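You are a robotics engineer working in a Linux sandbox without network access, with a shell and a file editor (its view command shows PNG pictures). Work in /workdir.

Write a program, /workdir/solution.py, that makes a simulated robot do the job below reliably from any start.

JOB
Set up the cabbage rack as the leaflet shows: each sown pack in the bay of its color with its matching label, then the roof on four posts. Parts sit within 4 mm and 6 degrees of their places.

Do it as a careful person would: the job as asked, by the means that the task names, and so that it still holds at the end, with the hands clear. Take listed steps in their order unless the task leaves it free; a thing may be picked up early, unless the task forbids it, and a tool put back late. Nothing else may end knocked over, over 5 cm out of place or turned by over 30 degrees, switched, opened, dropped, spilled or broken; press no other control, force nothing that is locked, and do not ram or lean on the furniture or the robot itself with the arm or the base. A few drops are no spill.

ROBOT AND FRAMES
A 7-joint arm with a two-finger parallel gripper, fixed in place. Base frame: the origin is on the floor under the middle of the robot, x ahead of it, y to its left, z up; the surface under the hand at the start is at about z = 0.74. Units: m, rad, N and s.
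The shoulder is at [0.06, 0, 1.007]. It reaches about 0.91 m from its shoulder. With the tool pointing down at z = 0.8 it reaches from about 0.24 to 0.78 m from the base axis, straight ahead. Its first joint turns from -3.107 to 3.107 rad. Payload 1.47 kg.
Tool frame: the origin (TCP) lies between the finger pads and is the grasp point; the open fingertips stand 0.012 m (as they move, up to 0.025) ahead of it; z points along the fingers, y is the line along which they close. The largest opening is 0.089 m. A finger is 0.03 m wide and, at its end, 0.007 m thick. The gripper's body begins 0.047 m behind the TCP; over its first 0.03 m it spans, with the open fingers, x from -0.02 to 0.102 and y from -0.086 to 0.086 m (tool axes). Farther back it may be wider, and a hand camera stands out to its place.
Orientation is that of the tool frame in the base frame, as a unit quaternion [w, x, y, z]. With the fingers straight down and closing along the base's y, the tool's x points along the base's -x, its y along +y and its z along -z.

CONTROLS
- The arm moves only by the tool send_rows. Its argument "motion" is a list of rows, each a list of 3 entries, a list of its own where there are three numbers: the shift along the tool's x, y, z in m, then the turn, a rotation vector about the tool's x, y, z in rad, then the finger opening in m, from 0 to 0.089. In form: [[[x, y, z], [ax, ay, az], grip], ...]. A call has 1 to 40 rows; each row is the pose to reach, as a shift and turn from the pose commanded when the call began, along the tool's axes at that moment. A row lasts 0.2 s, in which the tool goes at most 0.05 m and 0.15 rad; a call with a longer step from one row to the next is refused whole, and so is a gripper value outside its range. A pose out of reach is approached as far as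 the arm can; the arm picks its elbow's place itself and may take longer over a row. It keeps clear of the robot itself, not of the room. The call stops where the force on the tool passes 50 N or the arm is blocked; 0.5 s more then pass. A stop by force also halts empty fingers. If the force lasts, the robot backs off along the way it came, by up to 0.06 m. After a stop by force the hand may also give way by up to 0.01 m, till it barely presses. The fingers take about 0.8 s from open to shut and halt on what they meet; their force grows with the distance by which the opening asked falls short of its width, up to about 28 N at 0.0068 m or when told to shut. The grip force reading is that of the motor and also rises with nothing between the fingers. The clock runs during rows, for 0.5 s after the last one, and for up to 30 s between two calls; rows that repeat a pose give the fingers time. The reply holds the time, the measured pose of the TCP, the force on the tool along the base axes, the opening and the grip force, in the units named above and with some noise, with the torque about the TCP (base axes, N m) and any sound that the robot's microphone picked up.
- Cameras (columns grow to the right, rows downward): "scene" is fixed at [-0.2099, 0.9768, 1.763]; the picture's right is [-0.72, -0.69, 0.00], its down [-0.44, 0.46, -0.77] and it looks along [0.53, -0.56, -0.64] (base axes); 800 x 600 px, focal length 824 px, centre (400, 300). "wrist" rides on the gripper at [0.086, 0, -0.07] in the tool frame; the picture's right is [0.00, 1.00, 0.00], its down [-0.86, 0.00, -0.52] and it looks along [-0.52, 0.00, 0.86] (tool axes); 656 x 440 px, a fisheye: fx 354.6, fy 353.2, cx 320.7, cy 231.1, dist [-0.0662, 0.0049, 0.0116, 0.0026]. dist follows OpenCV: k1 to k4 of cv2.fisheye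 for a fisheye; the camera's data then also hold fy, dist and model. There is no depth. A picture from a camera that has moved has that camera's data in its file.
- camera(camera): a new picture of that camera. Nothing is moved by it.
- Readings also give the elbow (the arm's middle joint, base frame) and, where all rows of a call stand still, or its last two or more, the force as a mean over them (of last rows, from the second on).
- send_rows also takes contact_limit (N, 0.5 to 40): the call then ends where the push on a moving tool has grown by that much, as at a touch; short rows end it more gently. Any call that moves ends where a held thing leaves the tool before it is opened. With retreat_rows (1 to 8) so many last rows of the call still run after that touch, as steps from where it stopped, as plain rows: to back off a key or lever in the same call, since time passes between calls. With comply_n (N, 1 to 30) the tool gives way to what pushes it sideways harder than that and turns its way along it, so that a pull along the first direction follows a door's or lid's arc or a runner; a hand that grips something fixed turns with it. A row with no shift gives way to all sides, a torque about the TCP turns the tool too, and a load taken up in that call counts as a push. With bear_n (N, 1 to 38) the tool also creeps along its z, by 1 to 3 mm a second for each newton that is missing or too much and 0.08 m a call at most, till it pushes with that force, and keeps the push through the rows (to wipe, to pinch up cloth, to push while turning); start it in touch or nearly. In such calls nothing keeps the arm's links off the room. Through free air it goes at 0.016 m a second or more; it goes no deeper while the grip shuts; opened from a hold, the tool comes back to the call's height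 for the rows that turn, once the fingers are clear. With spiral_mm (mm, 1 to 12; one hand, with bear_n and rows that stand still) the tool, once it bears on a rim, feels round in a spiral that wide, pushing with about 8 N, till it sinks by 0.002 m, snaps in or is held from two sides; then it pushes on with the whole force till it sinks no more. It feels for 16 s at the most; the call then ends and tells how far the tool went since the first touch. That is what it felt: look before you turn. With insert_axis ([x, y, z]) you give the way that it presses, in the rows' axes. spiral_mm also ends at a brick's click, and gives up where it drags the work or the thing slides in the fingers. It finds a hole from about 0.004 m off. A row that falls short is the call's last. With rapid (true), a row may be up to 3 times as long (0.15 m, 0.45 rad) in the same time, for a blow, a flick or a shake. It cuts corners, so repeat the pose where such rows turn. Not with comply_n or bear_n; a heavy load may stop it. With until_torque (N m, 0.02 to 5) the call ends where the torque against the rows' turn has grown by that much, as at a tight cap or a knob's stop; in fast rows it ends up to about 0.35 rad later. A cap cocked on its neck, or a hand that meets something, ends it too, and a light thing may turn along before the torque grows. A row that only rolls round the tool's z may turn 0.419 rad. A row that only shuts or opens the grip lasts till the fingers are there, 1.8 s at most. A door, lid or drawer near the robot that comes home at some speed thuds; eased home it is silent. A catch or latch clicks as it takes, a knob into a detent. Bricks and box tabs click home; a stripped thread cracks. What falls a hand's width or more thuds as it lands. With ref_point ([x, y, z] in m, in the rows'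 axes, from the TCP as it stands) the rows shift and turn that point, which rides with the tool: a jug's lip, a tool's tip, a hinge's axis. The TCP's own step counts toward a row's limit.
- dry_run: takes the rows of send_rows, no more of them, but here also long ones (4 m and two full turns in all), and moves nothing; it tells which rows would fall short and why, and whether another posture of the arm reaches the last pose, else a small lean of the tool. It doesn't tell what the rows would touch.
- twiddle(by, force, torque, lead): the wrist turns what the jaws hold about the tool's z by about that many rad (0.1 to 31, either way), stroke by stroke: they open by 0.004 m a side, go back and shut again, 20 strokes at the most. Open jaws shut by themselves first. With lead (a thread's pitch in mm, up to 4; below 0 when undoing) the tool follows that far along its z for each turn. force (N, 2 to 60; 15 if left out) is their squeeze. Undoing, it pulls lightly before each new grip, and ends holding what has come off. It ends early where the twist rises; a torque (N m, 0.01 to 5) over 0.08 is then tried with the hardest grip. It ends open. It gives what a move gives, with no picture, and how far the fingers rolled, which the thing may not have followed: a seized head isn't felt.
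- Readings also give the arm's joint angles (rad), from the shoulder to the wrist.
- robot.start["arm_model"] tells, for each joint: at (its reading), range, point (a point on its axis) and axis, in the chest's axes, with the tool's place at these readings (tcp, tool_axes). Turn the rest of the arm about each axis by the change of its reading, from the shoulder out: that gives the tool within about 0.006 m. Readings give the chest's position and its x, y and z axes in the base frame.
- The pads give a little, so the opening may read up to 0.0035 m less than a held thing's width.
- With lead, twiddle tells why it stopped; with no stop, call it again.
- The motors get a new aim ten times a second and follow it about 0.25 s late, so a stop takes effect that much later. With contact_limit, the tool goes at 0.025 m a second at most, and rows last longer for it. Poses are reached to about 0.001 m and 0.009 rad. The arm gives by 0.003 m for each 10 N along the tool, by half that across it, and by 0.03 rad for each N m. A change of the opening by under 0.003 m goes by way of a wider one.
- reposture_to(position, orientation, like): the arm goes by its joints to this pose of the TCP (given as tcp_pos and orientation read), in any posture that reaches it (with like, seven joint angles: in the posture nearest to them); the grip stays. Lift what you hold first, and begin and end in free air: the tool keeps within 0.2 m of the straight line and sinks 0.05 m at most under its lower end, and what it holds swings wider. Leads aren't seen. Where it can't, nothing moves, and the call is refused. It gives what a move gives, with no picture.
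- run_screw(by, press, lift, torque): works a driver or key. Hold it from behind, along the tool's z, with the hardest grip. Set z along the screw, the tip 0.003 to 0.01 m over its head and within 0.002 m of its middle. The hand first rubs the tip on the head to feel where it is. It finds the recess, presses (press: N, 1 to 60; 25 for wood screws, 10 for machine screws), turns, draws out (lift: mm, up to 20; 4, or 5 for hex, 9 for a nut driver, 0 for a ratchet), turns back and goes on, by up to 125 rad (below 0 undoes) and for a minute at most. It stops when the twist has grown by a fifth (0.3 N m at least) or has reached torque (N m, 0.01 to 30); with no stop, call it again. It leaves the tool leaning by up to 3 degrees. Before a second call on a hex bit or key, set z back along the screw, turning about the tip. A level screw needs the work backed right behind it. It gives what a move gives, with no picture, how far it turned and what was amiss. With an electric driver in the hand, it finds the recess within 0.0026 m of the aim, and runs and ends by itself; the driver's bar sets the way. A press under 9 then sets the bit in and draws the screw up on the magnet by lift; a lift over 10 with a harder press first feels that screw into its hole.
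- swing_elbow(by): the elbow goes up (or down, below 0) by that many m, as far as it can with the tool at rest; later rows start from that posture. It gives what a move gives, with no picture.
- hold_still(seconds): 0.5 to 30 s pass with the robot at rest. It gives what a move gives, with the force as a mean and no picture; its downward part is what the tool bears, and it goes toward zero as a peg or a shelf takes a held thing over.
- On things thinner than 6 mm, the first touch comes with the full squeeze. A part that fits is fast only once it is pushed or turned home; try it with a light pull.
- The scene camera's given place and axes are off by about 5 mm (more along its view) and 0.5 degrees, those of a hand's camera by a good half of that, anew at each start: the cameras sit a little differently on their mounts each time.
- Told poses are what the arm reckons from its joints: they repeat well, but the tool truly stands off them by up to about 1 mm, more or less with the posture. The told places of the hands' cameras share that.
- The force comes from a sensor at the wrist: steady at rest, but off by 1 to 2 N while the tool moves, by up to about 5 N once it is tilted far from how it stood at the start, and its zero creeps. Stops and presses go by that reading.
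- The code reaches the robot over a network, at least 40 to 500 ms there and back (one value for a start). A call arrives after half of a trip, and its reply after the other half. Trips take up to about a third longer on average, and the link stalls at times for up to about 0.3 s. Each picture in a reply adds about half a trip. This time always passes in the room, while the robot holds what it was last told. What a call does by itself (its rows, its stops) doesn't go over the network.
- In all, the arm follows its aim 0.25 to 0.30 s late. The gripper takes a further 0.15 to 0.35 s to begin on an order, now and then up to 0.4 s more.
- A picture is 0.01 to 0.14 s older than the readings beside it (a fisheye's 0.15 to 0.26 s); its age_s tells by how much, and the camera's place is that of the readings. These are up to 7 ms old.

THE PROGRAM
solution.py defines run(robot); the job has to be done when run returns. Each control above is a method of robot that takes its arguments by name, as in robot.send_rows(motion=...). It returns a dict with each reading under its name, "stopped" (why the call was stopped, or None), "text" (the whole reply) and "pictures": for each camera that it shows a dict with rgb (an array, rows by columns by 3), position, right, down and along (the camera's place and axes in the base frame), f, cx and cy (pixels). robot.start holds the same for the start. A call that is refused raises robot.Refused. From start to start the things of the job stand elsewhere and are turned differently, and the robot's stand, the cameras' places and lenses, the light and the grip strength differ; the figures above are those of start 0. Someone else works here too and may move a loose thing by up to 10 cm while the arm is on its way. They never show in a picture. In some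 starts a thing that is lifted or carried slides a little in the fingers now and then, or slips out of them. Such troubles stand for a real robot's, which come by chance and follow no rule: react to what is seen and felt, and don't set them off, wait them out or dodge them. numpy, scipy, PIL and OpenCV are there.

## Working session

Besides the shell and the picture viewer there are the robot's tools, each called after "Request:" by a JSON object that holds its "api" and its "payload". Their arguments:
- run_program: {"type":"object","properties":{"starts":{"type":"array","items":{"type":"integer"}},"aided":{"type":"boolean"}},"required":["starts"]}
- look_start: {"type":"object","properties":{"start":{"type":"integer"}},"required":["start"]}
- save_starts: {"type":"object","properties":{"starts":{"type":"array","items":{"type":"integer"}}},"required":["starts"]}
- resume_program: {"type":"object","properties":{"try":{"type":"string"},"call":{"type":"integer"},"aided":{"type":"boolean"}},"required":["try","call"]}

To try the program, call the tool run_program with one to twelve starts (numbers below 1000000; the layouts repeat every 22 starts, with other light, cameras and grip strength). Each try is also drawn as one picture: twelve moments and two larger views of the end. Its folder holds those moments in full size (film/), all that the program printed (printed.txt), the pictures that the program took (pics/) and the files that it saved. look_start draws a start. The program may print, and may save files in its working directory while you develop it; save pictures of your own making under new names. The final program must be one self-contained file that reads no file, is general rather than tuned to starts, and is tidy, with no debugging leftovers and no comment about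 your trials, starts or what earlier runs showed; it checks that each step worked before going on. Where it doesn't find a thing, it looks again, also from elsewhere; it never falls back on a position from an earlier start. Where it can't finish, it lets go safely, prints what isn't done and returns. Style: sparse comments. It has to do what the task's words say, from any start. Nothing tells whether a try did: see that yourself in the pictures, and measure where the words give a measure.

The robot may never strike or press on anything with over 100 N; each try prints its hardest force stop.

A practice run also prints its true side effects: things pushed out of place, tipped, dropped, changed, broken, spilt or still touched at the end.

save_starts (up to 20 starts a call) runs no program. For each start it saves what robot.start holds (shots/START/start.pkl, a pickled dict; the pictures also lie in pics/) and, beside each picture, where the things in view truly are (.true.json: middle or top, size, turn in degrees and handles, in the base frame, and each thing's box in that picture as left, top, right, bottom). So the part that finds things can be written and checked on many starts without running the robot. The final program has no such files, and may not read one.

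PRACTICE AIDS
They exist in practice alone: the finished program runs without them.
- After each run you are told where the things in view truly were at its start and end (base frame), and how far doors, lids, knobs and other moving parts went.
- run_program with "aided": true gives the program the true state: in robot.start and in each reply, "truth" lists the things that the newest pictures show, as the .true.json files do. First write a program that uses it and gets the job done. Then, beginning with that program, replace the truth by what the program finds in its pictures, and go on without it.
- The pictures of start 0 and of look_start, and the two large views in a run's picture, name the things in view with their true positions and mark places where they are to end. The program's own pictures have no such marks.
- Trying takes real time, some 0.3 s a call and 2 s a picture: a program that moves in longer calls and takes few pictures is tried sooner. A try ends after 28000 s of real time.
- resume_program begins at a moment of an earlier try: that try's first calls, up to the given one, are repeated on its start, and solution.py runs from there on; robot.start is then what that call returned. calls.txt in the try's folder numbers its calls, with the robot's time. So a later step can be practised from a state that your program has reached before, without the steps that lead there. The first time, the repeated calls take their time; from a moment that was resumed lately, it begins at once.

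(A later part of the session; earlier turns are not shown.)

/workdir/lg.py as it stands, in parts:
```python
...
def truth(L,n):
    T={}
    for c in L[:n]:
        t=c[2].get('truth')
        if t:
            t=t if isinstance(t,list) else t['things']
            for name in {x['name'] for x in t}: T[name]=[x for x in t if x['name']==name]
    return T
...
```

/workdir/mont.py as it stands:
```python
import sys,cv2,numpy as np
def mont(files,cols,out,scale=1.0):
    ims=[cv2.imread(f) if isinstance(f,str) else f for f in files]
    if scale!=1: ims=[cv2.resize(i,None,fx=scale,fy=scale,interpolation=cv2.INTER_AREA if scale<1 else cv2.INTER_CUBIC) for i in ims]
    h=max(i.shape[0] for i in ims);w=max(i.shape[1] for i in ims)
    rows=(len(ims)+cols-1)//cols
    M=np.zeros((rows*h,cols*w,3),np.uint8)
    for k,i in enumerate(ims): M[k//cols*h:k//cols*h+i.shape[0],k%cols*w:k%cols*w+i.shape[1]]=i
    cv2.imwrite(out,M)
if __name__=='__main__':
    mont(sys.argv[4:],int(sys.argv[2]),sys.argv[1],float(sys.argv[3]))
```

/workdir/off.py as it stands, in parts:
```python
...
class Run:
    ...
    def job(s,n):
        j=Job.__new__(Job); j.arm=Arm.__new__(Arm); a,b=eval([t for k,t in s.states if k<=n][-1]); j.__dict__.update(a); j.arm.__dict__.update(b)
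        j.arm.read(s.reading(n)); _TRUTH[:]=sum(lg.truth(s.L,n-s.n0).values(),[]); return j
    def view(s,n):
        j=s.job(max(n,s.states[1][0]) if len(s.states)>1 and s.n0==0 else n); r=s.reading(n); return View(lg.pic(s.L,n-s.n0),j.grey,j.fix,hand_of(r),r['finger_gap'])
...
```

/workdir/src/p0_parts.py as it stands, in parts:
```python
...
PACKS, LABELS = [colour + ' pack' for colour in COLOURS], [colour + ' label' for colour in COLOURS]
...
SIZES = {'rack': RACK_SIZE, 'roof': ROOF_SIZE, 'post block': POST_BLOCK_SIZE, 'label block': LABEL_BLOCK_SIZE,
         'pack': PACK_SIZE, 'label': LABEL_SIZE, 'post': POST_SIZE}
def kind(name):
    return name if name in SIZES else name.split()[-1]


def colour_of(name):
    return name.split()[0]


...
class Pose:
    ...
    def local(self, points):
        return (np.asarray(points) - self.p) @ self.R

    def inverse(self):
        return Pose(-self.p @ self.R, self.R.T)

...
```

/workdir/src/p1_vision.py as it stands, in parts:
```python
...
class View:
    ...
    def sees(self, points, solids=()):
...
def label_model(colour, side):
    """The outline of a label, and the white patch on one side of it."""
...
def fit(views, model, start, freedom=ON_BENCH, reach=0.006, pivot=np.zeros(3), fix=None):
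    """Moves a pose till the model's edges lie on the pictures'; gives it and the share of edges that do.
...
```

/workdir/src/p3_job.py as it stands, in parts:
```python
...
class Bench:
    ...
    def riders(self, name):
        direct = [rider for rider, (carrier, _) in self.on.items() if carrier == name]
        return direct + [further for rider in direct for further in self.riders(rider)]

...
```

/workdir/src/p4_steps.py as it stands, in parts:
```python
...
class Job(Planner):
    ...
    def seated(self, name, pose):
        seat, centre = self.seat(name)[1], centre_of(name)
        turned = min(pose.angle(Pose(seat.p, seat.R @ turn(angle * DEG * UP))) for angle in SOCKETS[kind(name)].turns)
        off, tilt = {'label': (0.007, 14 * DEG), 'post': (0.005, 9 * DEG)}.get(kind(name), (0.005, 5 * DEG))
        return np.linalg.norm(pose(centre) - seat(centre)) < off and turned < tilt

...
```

```bash
cd /workdir && cat src/p4_steps.py && cat src/dev.py
```

```text
# ---------------------------------------------------------------- the job

# How far a part may have slid in the fingers, along and about the tool's axes.
SLIDE = np.array([0.008, 0.0004, 0.012, 0.01, 0.25, 0.01])
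PECKS = [(0, 0), (1, 0), (-1, 0), (0, 1), (0, -1), (2, 0), (-2, 0)]
PATIENCE = 48


class Job(Planner):
    def __init__(self, robot):
        super().__init__(robot)
        self.done, self.prepared, self.misses = set(), set(), 0
        self.doubts, self.shown, self.last_shown = 0, False, None

    # ---- taking

    def confirm(self, name, view):
        """Updates the pose of a part that is about to be taken; tells whether it was seen."""
        if name in self.fallen:
            pose, likeness = find_near(name, [self.for_finding(name, view)], self.at[name], 0.002 * LEVEL_WAY)
            note('   confirm', name, likeness, (pose.p - self.at[name].p) * 1000, off_truth(name, pose))  # DEV
            if likeness > 0.3:
                self.at[name] = pose
            return likeness > 0.3
        return self.measure(self.on[name][0] if name in self.on else name, view)

    def lose(self, name):
        self.done.discard(name)
        self.lost[name] = self.forget(name)(centre_of(name))

    def pick(self, names):
        arm, grasp = self.arm, self.choose(names)
        if grasp is None:
            return self.drag(names[0])
        name, before = grasp.name, self.at[grasp.name]
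        back = standoff(grasp.hand, before(SHAPES[kind(name)]))
        arm.set_grip(self.can_take(grasp, before, self.obstacles(name), 0.001))
        self.failed.append(grasp.hand)
        self.travel(backed(grasp.hand, back))
        self.failed.pop()
        view = self.look()
        if not self.confirm(name, view):
            return self.locate(self.on[name][0], 0.36) if name in self.on else self.lose(name)
        self.glance(view, self.on[name][0] if name in self.on else name)
        pose = self.at[name]
        grasp = grasp._replace(hand=pose @ before.inverse() @ grasp.hand)
        opening = self.can_take(grasp, pose, self.obstacles(name), 0.001)
        if opening and pose.distance(before) < 0.01 and pose.angle(before) < 8 * DEG:
            arm.set_grip(opening)
            arm.move(backed(grasp.hand, back - 0.012))
            self.take(grasp)

    def take(self, grasp):
        arm, name, pose, opening = self.arm, grasp.name, self.at[grasp.name], self.arm.grip
        away = arm.aim
        if arm.feel(grasp.hand.p - arm.aim.p, 5) and not (grasp.touch and arm.pose.distance(grasp.hand) < 0.005):
            trouble = 'the fingers met something on the way to the ' + name
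        elif name in STANDING and name not in self.fallen and not (
                self.measure(name, self.look()) and self.at[name].distance(pose) < 0.005 and self.at[name].angle(pose) < 5 * DEG):
            trouble = 'the %s is not where it was' % name
        else:
            if grasp.touch:
                arm.feel(-(OVER_FLOOR + 0.004) * UP, 3, 0.0015)
            arm.set_grip(grasp.grip.squeeze)
            note('   gripped', name, arm.gap, arm.force, (arm.pose.p - grasp.hand.p) * 1000)  # DEV
            trouble = None if self.holds(grasp.grip) and arm.gap < 1.5 * grasp.width + 0.002 else 'the fingers missed the ' + name
        if trouble:
            self.failed.append(grasp.hand)
            arm.set_grip(opening)
            arm.move(away, step=0.012)
            if name in self.fallen:
                self.lose(name)
            raise Setback(trouble)
        rise = LIFT if name in self.on or name in self.fallen else 0.03
        self.held = Hold(name, self.between_pads(arm.pose.inverse() @ self.forget(name), grasp.grip), grasp.grip)
        self.misses, self.doubts, self.shown = 0, 0, False
        sabotage(self)  # DEV
        arm.shift(rise * UP, 0.009)

    @staticmethod
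    def between_pads(pose, grip):
        """A part's pose in the hand once the pads have squared it and brought it to their middle."""
        axis = max((pose.R @ axis for axis in grip.axes), key=lambda axis: axis @ Y)
        pad = (fingertip(grip.width) - PAD) * UP
        pose = Pose(pad, turn_between(axis, Y)) @ pose.shifted(-pad)
        return pose.shifted(-pose(grip.points[0])[1] * Y)

    def holds(self, grip):
        return self.arm.gap > max(0.4 * grip.width, grip.squeeze + 0.0012)

    def check_hold(self):
        if not self.holds(self.held.grip):
            raise Setback('the %s has left the fingers' % self.held.name)

    def drag(self, name):
        """Draws a part that the fingers cannot get round into the open."""
        arm = self.arm
        hand, by = self.plan_drag(name)
        note('   drag', name, hand.p, tool_angles(hand.R) / DEG, by)  # DEV
        self.failed.append(hand)
        arm.set_grip(0.0)
        self.travel(hand.shifted(0.03 * UP))
        if not self.confirm(name, self.look()) or arm.feel(-0.04 * UP, 3, 0.003):
            if arm.pose.p[2] < hand.p[2] + 0.01:
                arm.follow(arm.route([arm.aim.shifted(by)], 0.006), bear_n=4)
        arm.shift(0.04 * UP)
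        self.lose(name)

    # ---- the part in the hand

    def hand_for(self, pose):
        return pose @ self.held.pose.inverse()

    def note_load(self, pose):
        self.held = self.held._replace(pose=self.arm.pose.inverse() @ pose)

    def slid(self, views, spread=SLIDE):
        hand = self.arm.pose
        return find_near(self.held.name, views, self.load, spread, hand.R, self.load.local(hand([0, 0, PAD])))[0]

    def see_load(self):
        """Measures how the load sits in the fingers; gives the picture with it blanked out, or None if that took a trip."""
        self.check_hold()
        name, view, load = self.held.name, self.look(), self.load
        if name in STANDING:
            pose, sure = self.fit_load(view)
        elif name in POSTS:
            pose, quality = fit([view], post_model(), load, np.array([0.001, 0.001, 0.001, 0.05, 0.05, 1e-5]), 0.008, load.local(self.arm.pose.p))
            sure = quality > 0.3 and pose.distance(load) < (0.008 if self.shown else 0.004)
            note('   held post', quality, (pose.p - load.p) * 1000, off_truth(name, pose))  # DEV
        elif abs(self.held.pose.R[1, 1]) > 0.5:
            # A label that is held by its faces shows only its edge: that tells whether it has slid, but not how.
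            pose, sure = load, abs(label_end(view, name, load, self.arm.pose.p)) < 0.0055
            note('   held label', label_end(view, name, load, self.arm.pose.p) * 1000, off_truth(name, load))  # DEV
        else:
            pose, sure = self.fit_label(view)
        if sure:
            self.note_load(pose)
        elif self.doubts < 3:
            return self.show_load()
        return self.without_load(view)

    def fit_load(self, view):
        """The pose of a held pack or roof by its edges, and whether that is sure."""
        name, load = self.held.name, self.load
        model, pivot = self.model(name), load.local(self.arm.pose.p)
        starts = [load]
        for _ in range(2):
            fits = [fit([view], model, start, LOOSE, pivot=pivot) for start in starts]
            quality, score, pose = max(((q, agreement(view, model, pose), pose) for pose, q in fits), key=lambda f: f[0] + f[1])
            note('   held', name, quality, score, load.local(pose.p) * 1000, turn_vector(load.R.T @ pose.R) / DEG, off_truth(name, pose))  # DEV
            if quality > 0.65 and score > 0.8 and len(starts) == 1:
                break
            found = self.slid([view], SLIDE + (0, 0.003, 0, 0.12, 0, 0.12))
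            starts = [pose, found] + ([found @ Pose(np.zeros(3), turn(np.pi * UP))] if name in PACKS else [])
        return pose, quality > 0.5 and score > 0.6

    def fit_label(self, view):
        """The same for a label that is held by its edges."""
        load = self.load
        model, pivot = label_model(colour_of(self.held.name), np.sign(load.local(view.camera.p)[1])), load.local(self.arm.pose([0, 0, 0.025]))
        fits = [fit([view], model, start, np.array([0.001, 0.001, 0.003, 0.1, 0.02, 0.03]), 0.004, pivot) for start in (load, self.slid([view]))]
        pose, quality = max(fits, key=lambda f: f[1])
        note('   held label by edges', [f[1] for f in fits], (pose.p - load.p) * 1000, pose.tilt / DEG, off_truth(self.held.name, load), off_truth(self.held.name, pose))  # DEV
        return pose, quality > 0.45

    def scene_view(self, grey=None, fix=np.zeros(6)):
        picture = self.robot.camera(camera='scene')['pictures']['scene']
        grey = bench_grey(picture['rgb']) if grey is None else grey
        return View(picture, grey, fix, self.arm.pose, self.arm.gap), grey

    def show_load(self):
        """Holds the load side on to the scene camera, which sees what the hand's camera cannot tell."""
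        name, rack, model = self.held.name, self.at['rack'], self.model('rack')
        self.doubts += 1
        before, grey = self.scene_view()
        side, obstacles, options = heading_of(before.camera.p - rack.p), self.obstacles(), []
        lean = lean_of(turn_between(self.load.R[:, 2], UP) @ self.arm.pose.R)
        skin = Skin(name, 900, np.zeros(3))
        material = skin.patches[0][0]
        for x, y, z, sign in itertools.product(span(-0.3, 0.3, 0.1), (-0.25, -0.18, -0.1), (0.1, 0.17), (-1, 1)):
            hand = Pose(rack([x, y, z]), tool(side + sign * np.pi / 2, np.clip(lean, -0.5, 0.5)))
            hand = hand.shifted(-hand.R @ self.held.pose.p)
            load = hand @ self.held.pose
            behind = before.share(material, load(3 * SHAPES[kind(name)] - 2 * centre_of(name)))
            if comfortable(hand, 2.6) and self.room(hand, obstacles) > 0.025 and not np.isnan(behind):
                hidden = max(hidden_by_arm(hand, load.p, before.camera.p), -0.03)
                tried = self.doubts > 1 and hand.distance(self.last_shown) < 0.15
                options.append((10 * hidden + 2 * behind + tried + hand.distance(self.arm.pose), len(options), hand))
        if not options:
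            raise Setback('no place to show the ' + name)
        self.last_shown = min(options)[-1]
        self.travel(self.last_shown)
        self.check_hold()
        scene, _ = self.scene_view(grey)
        scene.expected[..., 1] = 1 - cv2.dilate(before.material(material), np.ones((3, 3)))
        seen, _ = search(before, model, rack.p, 0.04, rack.yaw + np.arange(-2, 3) * DEG)
        fix = np.r_[0, 0, 0, turn_vector(turn_between(unit(before.told.local(seen.p)), unit(before.told.local(rack.p))))]
        quality = fit([before, scene], model, rack, np.full(6, 1e-4), 0.008, fix=fix)[1]
        pose = self.slid([self.look(), scene], 1.3 * SLIDE)
        likeness = skin.likeness([scene], pose)
        note('   shown', quality, fix * 1000, likeness, self.load.local(pose.p) * 1000, turn_vector(self.arm.pose.R.T @ pose.R @ self.load.R.T @ self.arm.pose.R) / DEG, off_truth(name, self.load), off_truth(name, pose))  # DEV
        if quality > 0.3 and likeness > 0.3:
            self.note_load(pose)
            self.shown = True

    # ---- placing

    def carry(self):
        name, inhand, _ = self.held
        seat = self.misses < 3 and self.way_in(name, inhand, self.arm.gap, self.obstacles(), self.arm.aim)
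        self.put_in(name, seat) if seat else self.put_down(name)

    def lower(self, to, stages):
        """Lowers the load through (height over `to`, force, step) till it touches; gives that height, or None."""
        for height, limit, step in stages:
            if self.arm.feel((to.p[2] + height - self.load.p[2]) * UP, limit, step):
                self.check_hold()
                note('   lowered', (self.load.p - to.p) * 1000, self.arm.force, self.arm.gap)  # DEV
                return self.load.p[2] - to.p[2]
        note('   no touch')  # DEV

    def release(self, pose):
        arm, name = self.arm, self.held.name
        opening = access(arm.pose.shifted(0.003 * UP), arm.gap, self.obstacles())
        arm.set_grip(opening[1] if opening[0] > 0 else arm.gap + 0.0055)
        self.held = None
        self.at[name] = pose
        arm.shift(-standoff(arm.pose, pose(SHAPES[kind(name)])) * arm.aim.R[:, 2], 0.012)

    def put_down(self, name):
        if name in PACKS and self.see_load() is None:
            return
        place = self.free_place()
        self.travel(self.hand_for(place.shifted(HOVER * UP)))
        view = self.see_load() if name in STANDING else self.without_load(self.look())
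        if view is None or self.load.angle(place) > 5 * DEG:
            return
        self.glance(view)
        if load_clearance(name, place.shifted(0.025 * UP), self.obstacles()) < 0.008:
            return
        self.arm.move(self.hand_for(place.shifted(0.02 * UP)))
        self.lower(place, ((0.006, 3, 0.005), (-0.025, 3, 0.0012)))
        self.release(place)
        if name not in STANDING or place.tilt > DEG:
            self.fallen.add(name)
        if not self.confirm(name, self.look()):
            self.lose(name)

    def put_in(self, name, seat):
        arm, socket = self.arm, SOCKETS[kind(name)]
        carrier, before = self.seat(name)
        self.travel(self.hand_for(seat.shifted((socket.depth + HOVER) * UP - socket.before * before.R[:, 1])))
        expected, view = self.load, self.see_load()
        if view is None:
            return
        if not self.measure('rack', view) and (name, 'rack') not in self.prepared:
            self.prepared.add((name, 'rack'))
            return self.locate('rack', 0.42)
        if name in LABELS:
            self.place(carrier, self.check_seated(carrier, view) or self.at[carrier])
        seat = self.seat(name)[1] @ before.inverse() @ seat
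        if seat.distance(before) > 0.01 or self.load.distance(expected) > 0.01 or self.load.angle(seat) > 6 * DEG:
            return
        arm.move(self.hand_for(seat.shifted((socket.depth + HOVER - 0.008) * UP)))
        stages = ((socket.depth + 0.005, 4, 0.005), (socket.depth - 0.009, 4, 0.0015), (0.006, socket.touch, 0.005), (-0.012, socket.touch, 0.0012))
        ahead = heading_vector(tool_angles(arm.aim.R)[0])
        for along, across in PECKS:
            by = (seat.p - self.load.p) * (1, 1, 0) + 0.0022 * (along * ahead + across * np.cross(UP, ahead))
            if np.linalg.norm(by) > 0.0005:
                arm.shift(by)
            height = self.lower(seat, stages)
            if height is not None and height < socket.depth - 0.008:
                self.release(seat)
                self.mount(name, seat)
                return self.check_seated(name, self.look()) or self.lose(name)
            if height is None or abs(height - socket.depth) > 0.005 or (name in LABELS and not self.shown):
                break
            arm.shift((socket.depth + 0.005 - height) * UP)
        self.misses += 1
        arm.shift((seat.p[2] + socket.depth + HOVER - self.load.p[2]).clip(0.015) * UP, 0.008)
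        self.prepared.discard((name, 'rack'))
        self.locate('rack', 0.42) if name in STANDING or self.misses > 1 else self.show_load()

    # ---- checking

    def mount(self, name, seat):
        carrier = self.seat(name)[0]
        self.on[name] = carrier, self.at[carrier].inverse() @ seat
        self.place(name, seat)
        self.fallen.discard(name)
        self.done.add(name)

    def seated(self, name, pose):
        seat, centre = self.seat(name)[1], centre_of(name)
        turned = min(pose.angle(Pose(seat.p, seat.R @ turn(angle * DEG * UP))) for angle in SOCKETS[kind(name)].turns)
        off, tilt = {'label': (0.007, 14 * DEG), 'post': (0.005, 9 * DEG)}.get(kind(name), (0.005, 5 * DEG))
        return np.linalg.norm(pose(centre) - seat(centre)) < off and turned < tilt

    def check_seated(self, name, view):
        """The pose of a part if a picture shows it in its seat."""
        if name in STANDING:
            pose, quality = fit([view], self.model(name), self.at[name], LOOSE / 3, pivot=2 * centre_of(name))
            sure = quality > 0.5
        else:
            pose, quality = find_near(name, [self.for_finding(name, view)], self.at[name], np.array([0.0015] * 3 + [0.03] * 3))
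            sure = quality > 0.25
        note('   seated', name, quality, self.seat(name)[1].local(pose(centre_of(name)) - centre_of(name)) * 1000, pose.tilt / DEG, self.seated(name, pose), off_truth(name, pose))  # DEV
        return pose if sure and self.seated(name, pose) else None

    def find_again(self, name):
        self.hunt(name)
        if self.seated(name, self.at[name]):
            self.mount(name, self.seat(name)[1])

    def read_labels(self):
        """Finds out which label stands where in their block."""
        for _ in range(3):
            block = self.at['label block']
            heading = min(block.yaw + np.pi / 2, block.yaw - np.pi / 2, key=lambda h: abs(wrap(h - azimuth(block.p))))
            view = self.look_at(block.p + 0.06 * UP, 0.2, -0.09, heading)
            if not self.measure('label block', view):
                self.locate('label block')
            elif self.at['label block'].distance(block) < 0.02:
                break
        block = self.at['label block']
        faces = [block(lattice(x + span(-0.012, 0.012, 0.001), 0, span(0.04, 0.108, 0.002))) for x in LABEL_SEATS]
        for name, k in match_colours([view], faces, LABELS).items():
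            self.place(name, block @ Pose([LABEL_SEATS[k], 0, BLOCK_FLOOR]))

    def inspect(self):
        """Looks over all that is set up, before the roof hides it."""
        views = [self.locate('rack', 0.4)]
        views.append(self.look_at(self.at['rack'].p + 0.06 * UP, 0.3, 0.16, self.at['rack'].yaw + np.pi / 2))
        for name in PARTS[:-1]:
            if not any(self.check_seated(name, view) for view in views[::1 if name in PACKS else -1]):
                self.lose(name)

    def prepare(self, what):
        {'label': self.read_labels, 'post': lambda: self.locate('post block', 0.36), 'roof': self.inspect}[what]()
        self.prepared.add(what)

    def next_step(self):
        if self.ground is None:
            return self.get_to_know,
        if self.held:
            return self.carry,
        if self.lost:
            return self.find_again, next(iter(self.lost))
        left = [name for name in PARTS if name not in self.done]
        if left and left[0] not in PACKS and kind(left[0]) not in self.prepared:
            return self.prepare, kind(left[0])
        if left:
            alike = [name for name in left if kind(name) == kind(left[0])]
            return self.pick, sorted(alike, key=lambda name: (name not in self.fallen, radius(self.at[name].p)))

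    def recover(self):
        """After a setback: notes what has left the fingers, and gets clear of whatever the hand touches."""
        arm = self.arm
        arm.settle()
        if self.held and not self.holds(self.held.grip):
            note('LOST', self.held.name, self.load.p)  # DEV
            self.lost[self.held.name], self.held = self.load(centre_of(self.held.name)), None
        elif self.held:
            self.misses += 1
        if arm.pose.p[2] < 1.05:
            arm.follow(arm.route([within_reach(arm.aim.shifted(0.04 * UP))], 0.012))
        if self.ground is not None:
            self.glance(self.without_load(self.look()))

    def complete(self):
        """Works till all is done or nothing helps any more; gives the last trouble."""
        most, strain, trouble = 0, 0, None
        while self.next_step() and strain < PATIENCE:
            step, *what = self.next_step()
            checkpoint(self, step.__name__, *what)  # DEV
            try:
                self.limber_up()
                step(*what)
            except (Setback, self.robot.Refused) as caught:
                note('SETBACK', caught)  # DEV
                strain, trouble = strain + (12 if step == self.find_again else 3), caught
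                self.recover()
            most, strain = max(most, len(self.done)), 0 if len(self.done) > most else strain + 1
        return trouble

    def withdraw(self):
        """Sets down what is still held and takes the hand away."""
        for _ in range(4):
            try:
                if not self.held:
                    return self.go_up()
                self.put_down(self.held.name)
            except (Setback, self.robot.Refused):
                self.recover()


def run(robot):
    job = Job(robot)
    restore(job)  # DEV
    trouble = job.complete()
    job.withdraw()
    left = [name for name in PARTS if name not in job.done]
    print('Not done: %s (%s).' % (', '.join(left), trouble) if left else 'The cabbage rack is set up.')


import pickle, traceback, time
_LOG, _TRUTH, _NOTES, _T = [], [], [], [0]
def _fmt(v):
    if isinstance(v, np.ndarray): return '[' + ' '.join(('%.3f' if np.abs(v).max(initial=0) < 1.2 and len(v) == 3 and abs(v[2]) > .7 and False else '%.3g') % x for x in np.round(v, 4).ravel()) + ']'
    if isinstance(v, (float, np.floating)): return '%.3g' % v
    if isinstance(v, list) and v and isinstance(v[0], float): return _fmt(np.array(v))
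    return str(v)[:220]
def note(*a):
    _NOTES.append('%d %.0fs ' % (len(_LOG) + _N0[0], _T[0]) + ' '.join(_fmt(v) for v in a))
def off_truth(name, pose):
    full, h = {'rack': ('rack base', .02), 'roof': ('rack roof', .017), 'post': ('roof post', .103), 'post block': ('post block', .02), 'label block': ('label block', .018),
               'pack': (colour_of(name) + ' cell pack', .029), 'label': (colour_of(name) + ' stake label', .05)}[kind(name)]
    c = pose([0, 0, h]); T = [t for t in _TRUTH if t['name'] == full]
    if not T: return ''
    t = min(T, key=lambda t: np.linalg.norm(c - t['centre']))
    return 'T[%.1f %.1f %.1f y%.1f t%d]' % (*((c - t['centre']) * 1000), wrap(2 * (pose.yaw - t['yaw'] * DEG)) / 2 / DEG, t['tilt']) + ('' if abs(pose.tilt / DEG - t['tilt']) < 1.5 else '!tilt%.0f' % (pose.tilt / DEG))
_STATES, _RESUME = [], None
def _src(v):
    if isinstance(v, Pose): return 'Pose(%s, %s)' % (_src(v.p), _src(v.R))
    if isinstance(v, np.ndarray): return 'np.array(%r, "%s")' % (v.tolist(), v.dtype)
    if hasattr(v, '_fields'): return type(v).__name__ + '(' + ', '.join(map(_src, v)) + ')'
    if isinstance(v, dict): return '{' + ', '.join(_src(k) + ': ' + _src(x) for k, x in v.items()) + '}'
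    if isinstance(v, (list, tuple, set)): return type(v).__name__ + '([' + ', '.join(map(_src, v)) + '])'
    return repr(v.item() if isinstance(v, np.generic) else v)
def checkpoint(job, *what):
    note('STEP', *what)
    _STATES.append('%d %s' % (len(_LOG) + _N0[0], _src([{k: v for k, v in o.__dict__.items() if k not in ('robot', 'arm')} for o in (job, job.arm)])))
def restore(job):
    if _RESUME: job.__dict__.update(_RESUME[0]); job.arm.__dict__.update(_RESUME[1])
_N0 = [0]
_DROPS = {}
def sabotage(job):
    pass
class _Spy:
    def __init__(s, robot): s._r = robot; s.start = robot.start; s.Refused = robot.Refused
    def __getattr__(s, name):
        f = getattr(s._r, name)
        def call(**kw):
            if time.time() - _LIMIT[2] > _LIMIT[0] or len(_LOG) > _LIMIT[1]: _late()
            r = f(**kw); c = dict(r); _T[0] = r.get('t', _T[0])
            if r.get('truth'): _TRUTH[:] = r['truth'] if isinstance(r['truth'], list) else r['truth']['things']
            c['pictures'] = {k: {**p, 'rgb': cv2.imencode('.png', p['rgb'])[1]} for k, p in r.get('pictures', {}).items()}
            _LOG.append((name, kw, c))
            if any('sound' in k or 'heard' in k for k in r): note('   SOUND', [v for k, v in r.items() if 'sound' in k or 'heard' in k])
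            return r
        return call
_run = run
class _Late(BaseException): pass
_LIMIT = [1500, 700]
def _late(*a): raise _Late('out of time')
def run(robot):
    t0 = time.process_time(); _LIMIT.append(time.time())
    try:
        import signal; signal.signal(signal.SIGALRM, _late); signal.alarm(_LIMIT[0] + 60)
    except Exception as e: note('no alarm', e)
    try:
        _run(_Spy(robot))
    except (Exception, _Late) as e:
        _LIMIT[:2] = 1e9, 1e9
        note('CRASH', repr(e), [(f.name, f.lineno) for f in traceback.extract_tb(e.__traceback__)][3:]); print('CRASH', repr(e)); open('crash.txt', 'w').write(traceback.format_exc())
        _Spy(robot).camera(camera='wrist'); _Spy(robot).camera(camera='scene')
    finally:
        try: signal.alarm(0)
        except Exception: pass
        import resource; note('rss', resource.getrusage(0).ru_maxrss // 1024, 'real', time.time() - _LIMIT[2])
        note('cpu', time.process_time() - t0)
        pickle.dump((robot.start, _LOG), open('log.pkl', 'wb')); open('states.txt', 'w').write('\n'.join(_STATES)); open('notes.txt', 'w').write('\n'.join(_NOTES) + '\n')
```

View /workdir/start0/pics/000_scene.png

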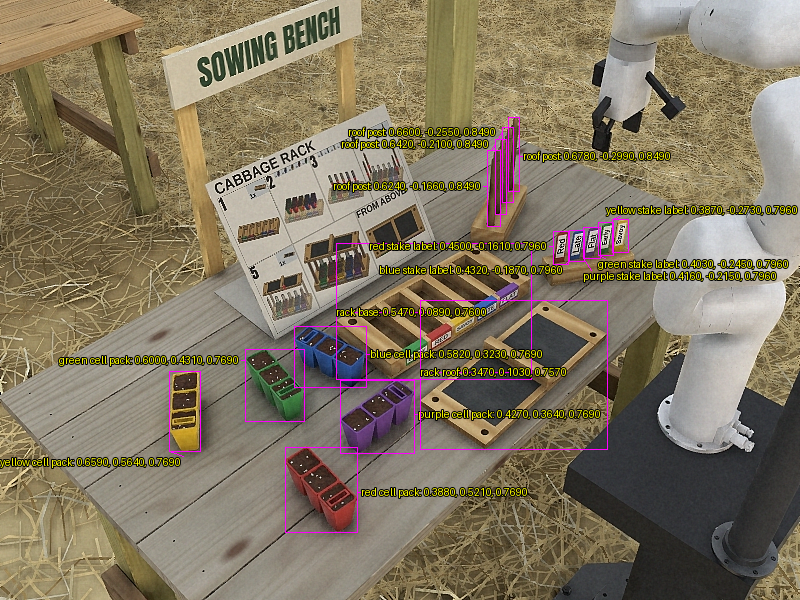

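```bash
cd /workdir && cat off.py lg.py summ.sh ed.py && ls runs | tail -20
```

```text
# offline helpers: the dev build's names, and views from a run's log
import sys; sys.path.insert(0,'/workdir')
exec(''.join(open('/workdir/src/'+f).read() for f in sorted(__import__('os').listdir('/workdir/src')) if f[0]=='p'))
exec(open('/workdir/src/dev.py').read())
import lg
def hand_of(r):
    q=r['orientation']; return Pose(r['tcp_pos'],Rotation.from_quat([*q[1:],q[0]]).as_matrix())
class Run:
    def __init__(s,name,n0=0):
        s.start,s.L=lg.load(name); s.n0=n0
        s.states=[(int(l.split(' ',1)[0]),l.split(' ',1)[1]) for l in open(f'/workdir/runs/{name}/states.txt').read().split('\n')]
    def reading(s,n): return next(c[2] for c in s.L[:n-s.n0][::-1] if 'tcp_pos' in c[2])
    def job(s,n):
        j=Job.__new__(Job); j.arm=Arm.__new__(Arm); a,b=eval([t for k,t in s.states if k<=n][-1]); j.__dict__.update(a); j.arm.__dict__.update(b)
        j.arm.read(s.reading(n)); _TRUTH[:]=sum(lg.truth(s.L,n-s.n0).values(),[]); return j
    def view(s,n):
        j=s.job(max(n,s.states[1][0]) if len(s.states)>1 and s.n0==0 else n); r=s.reading(n); return View(lg.pic(s.L,n-s.n0),j.grey,j.fix,hand_of(r),r['finger_gap'])
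def draw(view,model,pose,out='/workdir/tmp/a.png',k=2):
    im=cv2.resize(np.clip(view.image*150,0,255).astype(np.uint8)[...,::-1],None,fx=k,fy=k)
    pts,n,at,found=find_edges(view,model,pose,0.001); uv=view.project(pose(pts)); good=found&(abs((uv*n).sum(1)-at)<1)
    for p,g in zip(uv,good): cv2.circle(im,tuple(np.round((p+.5)*k-.5).astype(int).tolist()),1,(0,255,0) if g else (0,0,255),-1)
    if out: cv2.imwrite(out,im)
    return im
def show(views,name,pose,out='/workdir/tmp/a.png',k=2,half=130):
    ims=[]
    for v in views:
        im=np.clip(v.image*150,0,255).astype(np.uint8)[...,::-1].copy(); im[v.clear<.5]//=2
        c=v.project(pose(centre_of(name))); M=np.array([[k,0,half*k-c[0]*k],[0,k,half*k-c[1]*k]])
        im=cv2.warpAffine(im,M,(2*half*k,2*half*k))
        F=facets_of(kind(name))
        if kind(name)=='label': F=F+[np.array([(-.009,s*.001,.041),(.009,s*.001,.041),(.009,s*.001,.093),(-.009,s*.001,.093)])[::-s] for s in (-1,1)]
        for f in F:
            if (v.camera.p-pose(f[0]))@pose.R@np.cross(f[2]-f[0],f[3]-f[1])>0:
                pts=np.vstack([np.linspace(f[i-1],f[i],6) for i in range(4)]); uv=v.project(pose(pts))@M[:,:2].T+M[:,2]
                cv2.polylines(im,[np.round(uv).astype(np.int32)],True,(255,0,255),1)
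        ims.append(im)
    if out: cv2.imwrite(out,np.hstack(ims))
    return np.hstack(ims)
import pickle,cv2,numpy as np,sys
from mont import mont
def load(run):
    s,L=pickle.load(open(f'/workdir/runs/{run}/log.pkl','rb')); return s,L
def pic(L,n,cam='wrist'):
    p=L[n-1][2]['pictures'][cam]; return {**p,'rgb':cv2.imdecode(p['rgb'],1)}
def truth(L,n):
    T={}
    for c in L[:n]:
        t=c[2].get('truth')
        if t:
            t=t if isinstance(t,list) else t['things']
            for name in {x['name'] for x in t}: T[name]=[x for x in t if x['name']==name]
    return T
if __name__=='__main__':
    s,L=load(sys.argv[1]); n0=int(sys.argv[2]) if sys.argv[2][0]=='+' else 0
    ns=[int(a)-n0 for a in sys.argv[2+(n0>0):] if a[0]!='x']; sc=[float(a[1:]) for a in sys.argv[2:] if a[0]=='x']
    fs=[]
    for i,n in enumerate(ns):
        p=L[n-1][2]['pictures']; k=list(p)[0]; cv2.imwrite(f'/workdir/tmp/_{i}.png',pic(L,n,k)['rgb'][...,::-1]); fs.append(f'/workdir/tmp/_{i}.png')
    import subprocess; subprocess.run(['python3','/workdir/mont.py','/workdir/tmp/a.png',str(2 if len(fs)<5 and not sc else 3),str(sc[0] if sc else 1.0 if len(fs)<5 else .66),*fs])
#!/bin/bash
# short summary of runs: ./summ.sh 012
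for d in /workdir/runs/$1_start*; do echo "== $(basename $d)"; grep -E "${2:-CRASH|LOST|STOP|SETBACK|SOUND|tight|searched|cpu|reposture}" $d/notes.txt | cut -c1-${3:-260}; done
class F:
    def __init__(s,p): s.p='/workdir/src/'+p; s.s=open(s.p).read()
    def __enter__(s): return s
    def __exit__(s,*a):
        if a[0] is None: open(s.p,'w').write(s.s)
    def rep(s,a,b):
        assert s.s.count(a)==1, (s.s.count(a),a)
        s.s=s.s.replace(a,b)
    def span(s,a,b,new):
        i=s.s.index(a); j=s.s.index(b,i+1) if b else len(s.s)
        s.s=s.s[:i]+new+s.s[j:]
013_start5
013_start6
013_start7
013_start8
013_start9
014_start9
015_start0
016_start0
016_start1
016_start12
016_start15
016_start17
016_start9
017_start0
018_start0
018_start1
018_start12
018_start15
018_start17
018_start9
```

```bash
cd /workdir && cat > ts1.py <<'E'
from off import *
for rn in sys.argv[1:]:
    R=Run(rn); out=[]
    for n,c in enumerate(R.L,1):
        if c[0]!='camera' or c[1]['camera']!='wrist' or n<100: continue
        j=R.job(n)
        if j.held or not all(p in j.done for p in PACKS): continue
        v=R.view(n); T=lg.truth(R.L,n)
        for name in LABELS:
            seat=j.seat(name)[1]; c0=seat([0,0,.07]); eye=seat.local(v.camera.p)-[0,0,.07]; d=np.linalg.norm(eye)
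            if not v.sees(c0[None])[0] or abs(eye[1])/d<.25 or d>.4: continue
            there=np.linalg.norm(seat([0,0,.05])-T[name.replace(' ',' stake ')][0]['centre'])<.008
            m=label_model(colour_of(name),np.sign(eye[1])); m.solids=[(seat.inverse()@j.at[r],SIZES[kind(r)]) for r in j.riders('rack') if r!=name]
            pose,q=fit([v],m,seat,np.array([.002,.002,.002,.05,.05,.05]),.004,np.array([0,0,.036]))
            out.append((there,round(eye[1]/d,2),round(d,2),round(q,2),n,name[:3],j.seated(name,pose)))
    print(rn,'POS',*[o[1:] for o in sorted(out) if o[0]]); print('NEG',sorted([o[3] for o in out if not o[0]])[-6:],len(out))
E
python3 ts1.py 018_start0 018_start1 018_start17 2>&1 | sed 's/np.float64//g; s/np.True_/T/g; s/np.False_/F/g; s/[()]//g' | cut -c1-2500
```

```text
018_start0 POS -0.62, 0.21, 0.95, 152, 'blu', T -0.61, 0.21, 0.91, 194, 'blu', T -0.61, 0.21, 0.92, 236, 'blu', T -0.6, 0.21, 0.95, 162, 'blu', T -0.59, 0.21, 0.82, 272, 'blu', T -0.59, 0.22, 0.76, 298, 'blu', T -0.54, 0.2, 0.74, 178, 'blu', T -0.54, 0.2, 0.78, 256, 'blu', T -0.49, 0.2, 0.74, 286, 'blu', T -0.49, 0.2, 0.79, 214, 'blu', T -0.49, 0.22, 0.8, 246, 'blu', T -0.48, 0.22, 0.77, 224, 'blu', T -0.44, 0.19, 0.75, 206, 'blu', T -0.43, 0.19, 0.77, 170, 'blu', T -0.36, 0.2, 0.67, 242, 'blu', T 0.41, 0.18, 0.63, 204, 'blu', T 0.41, 0.18, 0.66, 168, 'blu', T
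NEG [0.35, 0.35, 0.36, 0.37, 0.38, 0.39] 86
018_start1 POS -0.78, 0.26, 0.98, 470, 'red', T -0.77, 0.26, 0.87, 216, 'blu', T -0.77, 0.26, 0.97, 409, 'red', T -0.76, 0.26, 0.9, 417, 'gre', T -0.76, 0.26, 0.97, 417, 'red', T -0.75, 0.26, 0.9, 356, 'gre', T -0.75, 0.26, 0.94, 356, 'red', T -0.75, 0.27, 0.79, 470, 'gre', T -0.74, 0.27, 0.89, 409, 'gre', T -0.72, 0.29, 0.76, 216, 'red', T -0.71, 0.28, 0.76, 470, 'blu', T -0.7, 0.24, 0.83, 260, 'pur', T -0.7, 0.24, 0.9, 260, 'blu', T -0.7, 0.28, 0.75, 409, 'blu', T -0.66, 0.3, 0.77, 417, 'blu', T -0.65, 0.29, 0.76, 356, 'blu', T -0.64, 0.31, 0.68, 470, 'pur', T -0.63, 0.31, 0.7, 409, 'pur', T -0.6, 0.28, 0.77, 260, 'red', T -0.58, 0.33, 0.53, 417, 'pur', T -0.57, 0.33, 0.59, 356, 'pur', T -0.52, 0.21, 0.73, 472, 'gre', T -0.5, 0.19, 0.87, 208, 'blu', T -0.5, 0.2, 0.76, 268, 'pur', T -0.5, 0.2, 0.81, 268, 'blu', T -0.5, 0.21, 0.61, 411, 'gre', T -0.49, 0.19, 0.79, 328, 'gre', T -0.49, 0.19, 0.85, 252, 'pur', T -0.49, 0.19, 0.9, 346, 'red', T -0.49, 0.2, 0.83, 328, 'red', T -0.49, 0.23, 0.73, 419, 'gre', T -0.48, 0.19, 0.77, 401, 'red', T -0.48, 0.2, 0.79, 346, 'gre', T -0.47, 0.19, 0.8, 462, 'red', T -0.47, 0.23, 0.75, 358, 'gre', T -0.47, 0.24, 0.73, 472, 'red', T -0.46, 0.19, 0.75, 401, 'gre', T -0.46, 0.21, 0.74, 252, 'blu', T -0.45, 0.19, 0.75, 462, 'gre', T -0.45, 0.19, 0.79, 444, 'gre', T -0.45, 0.19, 0.86, 383, 'gre', T -0.45, 0.2, 0.73, 444, 'red', T -0.45, 0.23, 0.76, 411, 'red', T -0.44, 0.2, 0.71, 383, 'red', T -0.43, 0.19, 0.78, 391, 'red', T -0.43, 0.26, 0.69, 419, 'red', T -0.42, 0.2, 0.73, 278, 'blu', T -0.42, 0.2, 0.74, 226, 'blu', T -0.42, 0.24, 0.69, 208, 'red', T -0.42, 0.26, 0.69, 358, 'red', T -0.41, 0.18, 0.76, 452, 'red', T -0.41, 0.19, 0.77, 391, 'gre', T -0.4, 0.18, 0.74, 336, 'red', T -0.4, 0.19, 0.72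, 296, 'blu', T -0.4, 0.19, 0.75, 452, 'gre', T -0.4, 0.25, 0.67, 268, 'red', T -0.39, 0.2, 0.77, 296, 'red', T -0.39, 0.24, 0.73, 346, 'blu', T -0.38, 0.19, 0.74, 336, 'gre', T -0.38, 0.22, 0.74, 218, 'blu', T -0.38, 0.23, 0.71, 401, 'blu', T -0.38, 0.25, 0.73, 328, 'blu', T -0.37, 0.18, 0.74, 284, 'pur', T -0.37, 0.19, 0.74, 284, 'blu', T -0.37, 0.23, 0.71, 462, 'blu', T -0.36, 0.22, 0.74, 278, 'pur', T -0.36, 0.28, 0.63, 252, 'red', T -0.35, 0.19, 0.68, 274, 'pur', T -0.34, 0.21, 0.74, 296, 'pur', T -0.34, 0.23, 0.71, 391, 'blu', T -0.33, 0.19, 0.74, 292, 'pur', T -0.33, 0.25, 0.71, 383, 'blu', T -0.33, 0.25, 0.71, 444, 'blu', T -0.33, 0.27, 0.72, 346, 'pur', T -0.32, 0.21, 0.74, 222, 'blu', T -0.32, 0.21, 0.75, 274, 'blu', T -0.32
NEG [0.32, 0.34, 0.36, 0.37, 0.37, 0.4] 206
018_start17 POS -0.78, 0.27, 0.86, 224, 'blu', T -0.78, 0.27, 0.86, 294, 'blu', T -0.78, 0.27, 0.86, 334, 'blu', T -0.78, 0.27, 0.87, 404, 'blu', T -0.78, 0.27, 0.91, 388, 'blu', T -0.78, 0.28, 0.79, 350, 'blu', T -0.78, 0.28, 0.84, 240, 'blu', T -0.77, 0.27, 0.89, 278, 'blu', T -0.77, 0.28, 0.75, 358, 'blu', T -0.74, 0.27, 0.86, 179, 'red', T -0.71, 0.29, 0.75, 334, 'red', T -0.71, 0.3, 0.73, 294, 'red', T -0.71, 0.3, 0.73, 404, 'red', T -0.7, 0.29, 0.75, 278, 'red', T -0.7, 0.3, 0.75, 224, 'red', T -0.7, 0.3, 0.75, 388, 'red', T -0.68, 0.32, 0.66, 350, 'red', T -0.68, 0.32, 0.72, 240, 'red', T -0.67, 0.32, 0.65, 358, 'red', T -0.61, 0.22, 0.78, 318, 'blu', T -0.6, 0.21, 0.89, 372, 'blu', T -0.6, 0.22, 0.75, 171, 'red', T -0.6, 0.22, 0.85, 262, 'blu', T -0.6, 0.22, 0.88, 208, 'blu', T -0.58, 0.22, 0.81, 155, 'red', T -0.53, 0.2, 0.82, 380, 'blu', T -0.53, 0.24, 0.61, 372, 'red', T -0.52, 0.2, 0.85, 270, 'blu', T -0.51, 0.2, 0.8, 216, 'blu', T -0.51, 0.2, 0.82, 326, 'blu', T -0.51, 0.2, 0.85, 412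, 'blu', T -0.5, 0.21, 0.73, 181, 'red', T -0.5, 0.26, 0.66, 262, 'red', T -0.5, 0.26, 0.68, 208, 'red', T -0.5, 0.27, 0.67, 318, 'red', T -0.49, 0.2, 0.81, 232, 'blu', T -0.47, 0.19, 0.72, 396, 'blu', T -0.46, 0.19, 0.81, 248, 'blu', T -0.46, 0.19, 0.84, 302, 'blu', T -0.45, 0.2, 0.72, 360, 'blu', T -0.45, 0.21, 0.74, 242, 'blu', T -0.45, 0.21, 0.75, 352, 'blu', T -0.44, 0.19, 0.79, 342, 'blu', T -0.44, 0.22, 0.69, 232, 'red', T -0.44, 0.23, 0.67, 412, 'red', T -0.44, 0.23, 0.73, 296, 'blu', T -0.43, 0.23, 0.41, 406, 'blu', T -0.43, 0.23, 0.42, 390, 'blu', T -0.43, 0.23, 0.71, 226, 'blu', T -0.43, 0.24, 0.62, 380, 'red', T -0.43, 0.24, 0.64, 270, 'red', T -0.42, 0.19, 0.69, 286, 'blu', T -0.42, 0.21, 0.69, 396, 'red', T -0.42, 0.23, 0.71, 336, 'blu', T -0.42, 0.24, 0.63, 216, 'red', T -0.41, 0.19, 0.89, 163, 'red', T -0.41, 0.23, 0.7, 280, 'blu', T -0.41, 0.24, 0.62, 326, 'red', T -0.4, 0.21, 0.58, 342, 'red', T -0.4, 0.22, 0.55, 248, 'red', T -0.4, 0.22, 0.65, 302, 'red', T -0.39, 0.21, 0.56, 286, 'red', T -0.3, 0.21, 0.72, 348, 'blu', T -0.29, 0.21, 0.73, 238, 'blu', T -0.29, 0.22, 0.73, 356, 'blu', T -0.28, 0.19, 0.69, 292, 'blu', T -0.27, 0.19, 0.69, 332, 'blu', T -0.27, 0.19, 0.69, 386, 'blu', T -0.27, 0.19, 0.69, 402, 'blu', T -0.27, 0.19, 0.7, 222, 'blu', T -0.26, 0.19, 0.7, 276, 'blu', T 0.26, 0.19, 0.66, 268, 'blu', T 0.26, 0.2, 0.69, 214, 'blu', T 0.27, 0.2, 0.67, 324, 'blu', T 0.28, 0.23, 0.61, 230, 'red', T 0.28, 0.25, 0.59, 300, 'red', T 0.29, 0.24, 0
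NEG [0.36, 0.36, 0.36, 0.37, 0.38, 0.38] 231
```

```bash
cd /workdir && grep -hE "^(11[89]|12[0-9]) " runs/018_start1/notes.txt | cut -c1-200; python3 lg.py 018_start1 121 125
```

```text
118 220s    gripped yellow pack 0.0413 [0.2 0 0.5] [-0.449 -0.645 -0.2]
119 222s STEP carry
121 226s    held yellow pack 0.782 0.905 [0.625 -1.19 -0.728] [-0.612 -0.24 0.268] T[0.0 -0.5 -0.5 y0.0 t0]
121 226s    measure rack 0 0.753 0.695 [1.04 0.0475 0.0002] -0.0221 T[2.2 -1.4 0.0 y0.5 t0]
121 226s    searched rack 0.549 [1.04 0.0492 -0.0018]
123 228s    measure rack 0 0.875 0.83 [1.33 1.19 0.0001] 0.00572 T[2.5 -0.2 0.0 y0.5 t0]
123 228s STEP carry
125 231s    held yellow pack 1 0.808 [2.85 1.75 -0.176] [0.98 -2.45 -0.289] T[2.1 -0.3 0.2 y-0.0 t3]
125 231s    measure rack 0 0.682 0.671 [-0.455 -0.899 0.0005] -0.0712 T[2.1 -1.1 0.0 y0.5 t0]
125 231s    searched rack 0.534 [-0.455 -0.899 -0.0016]
```

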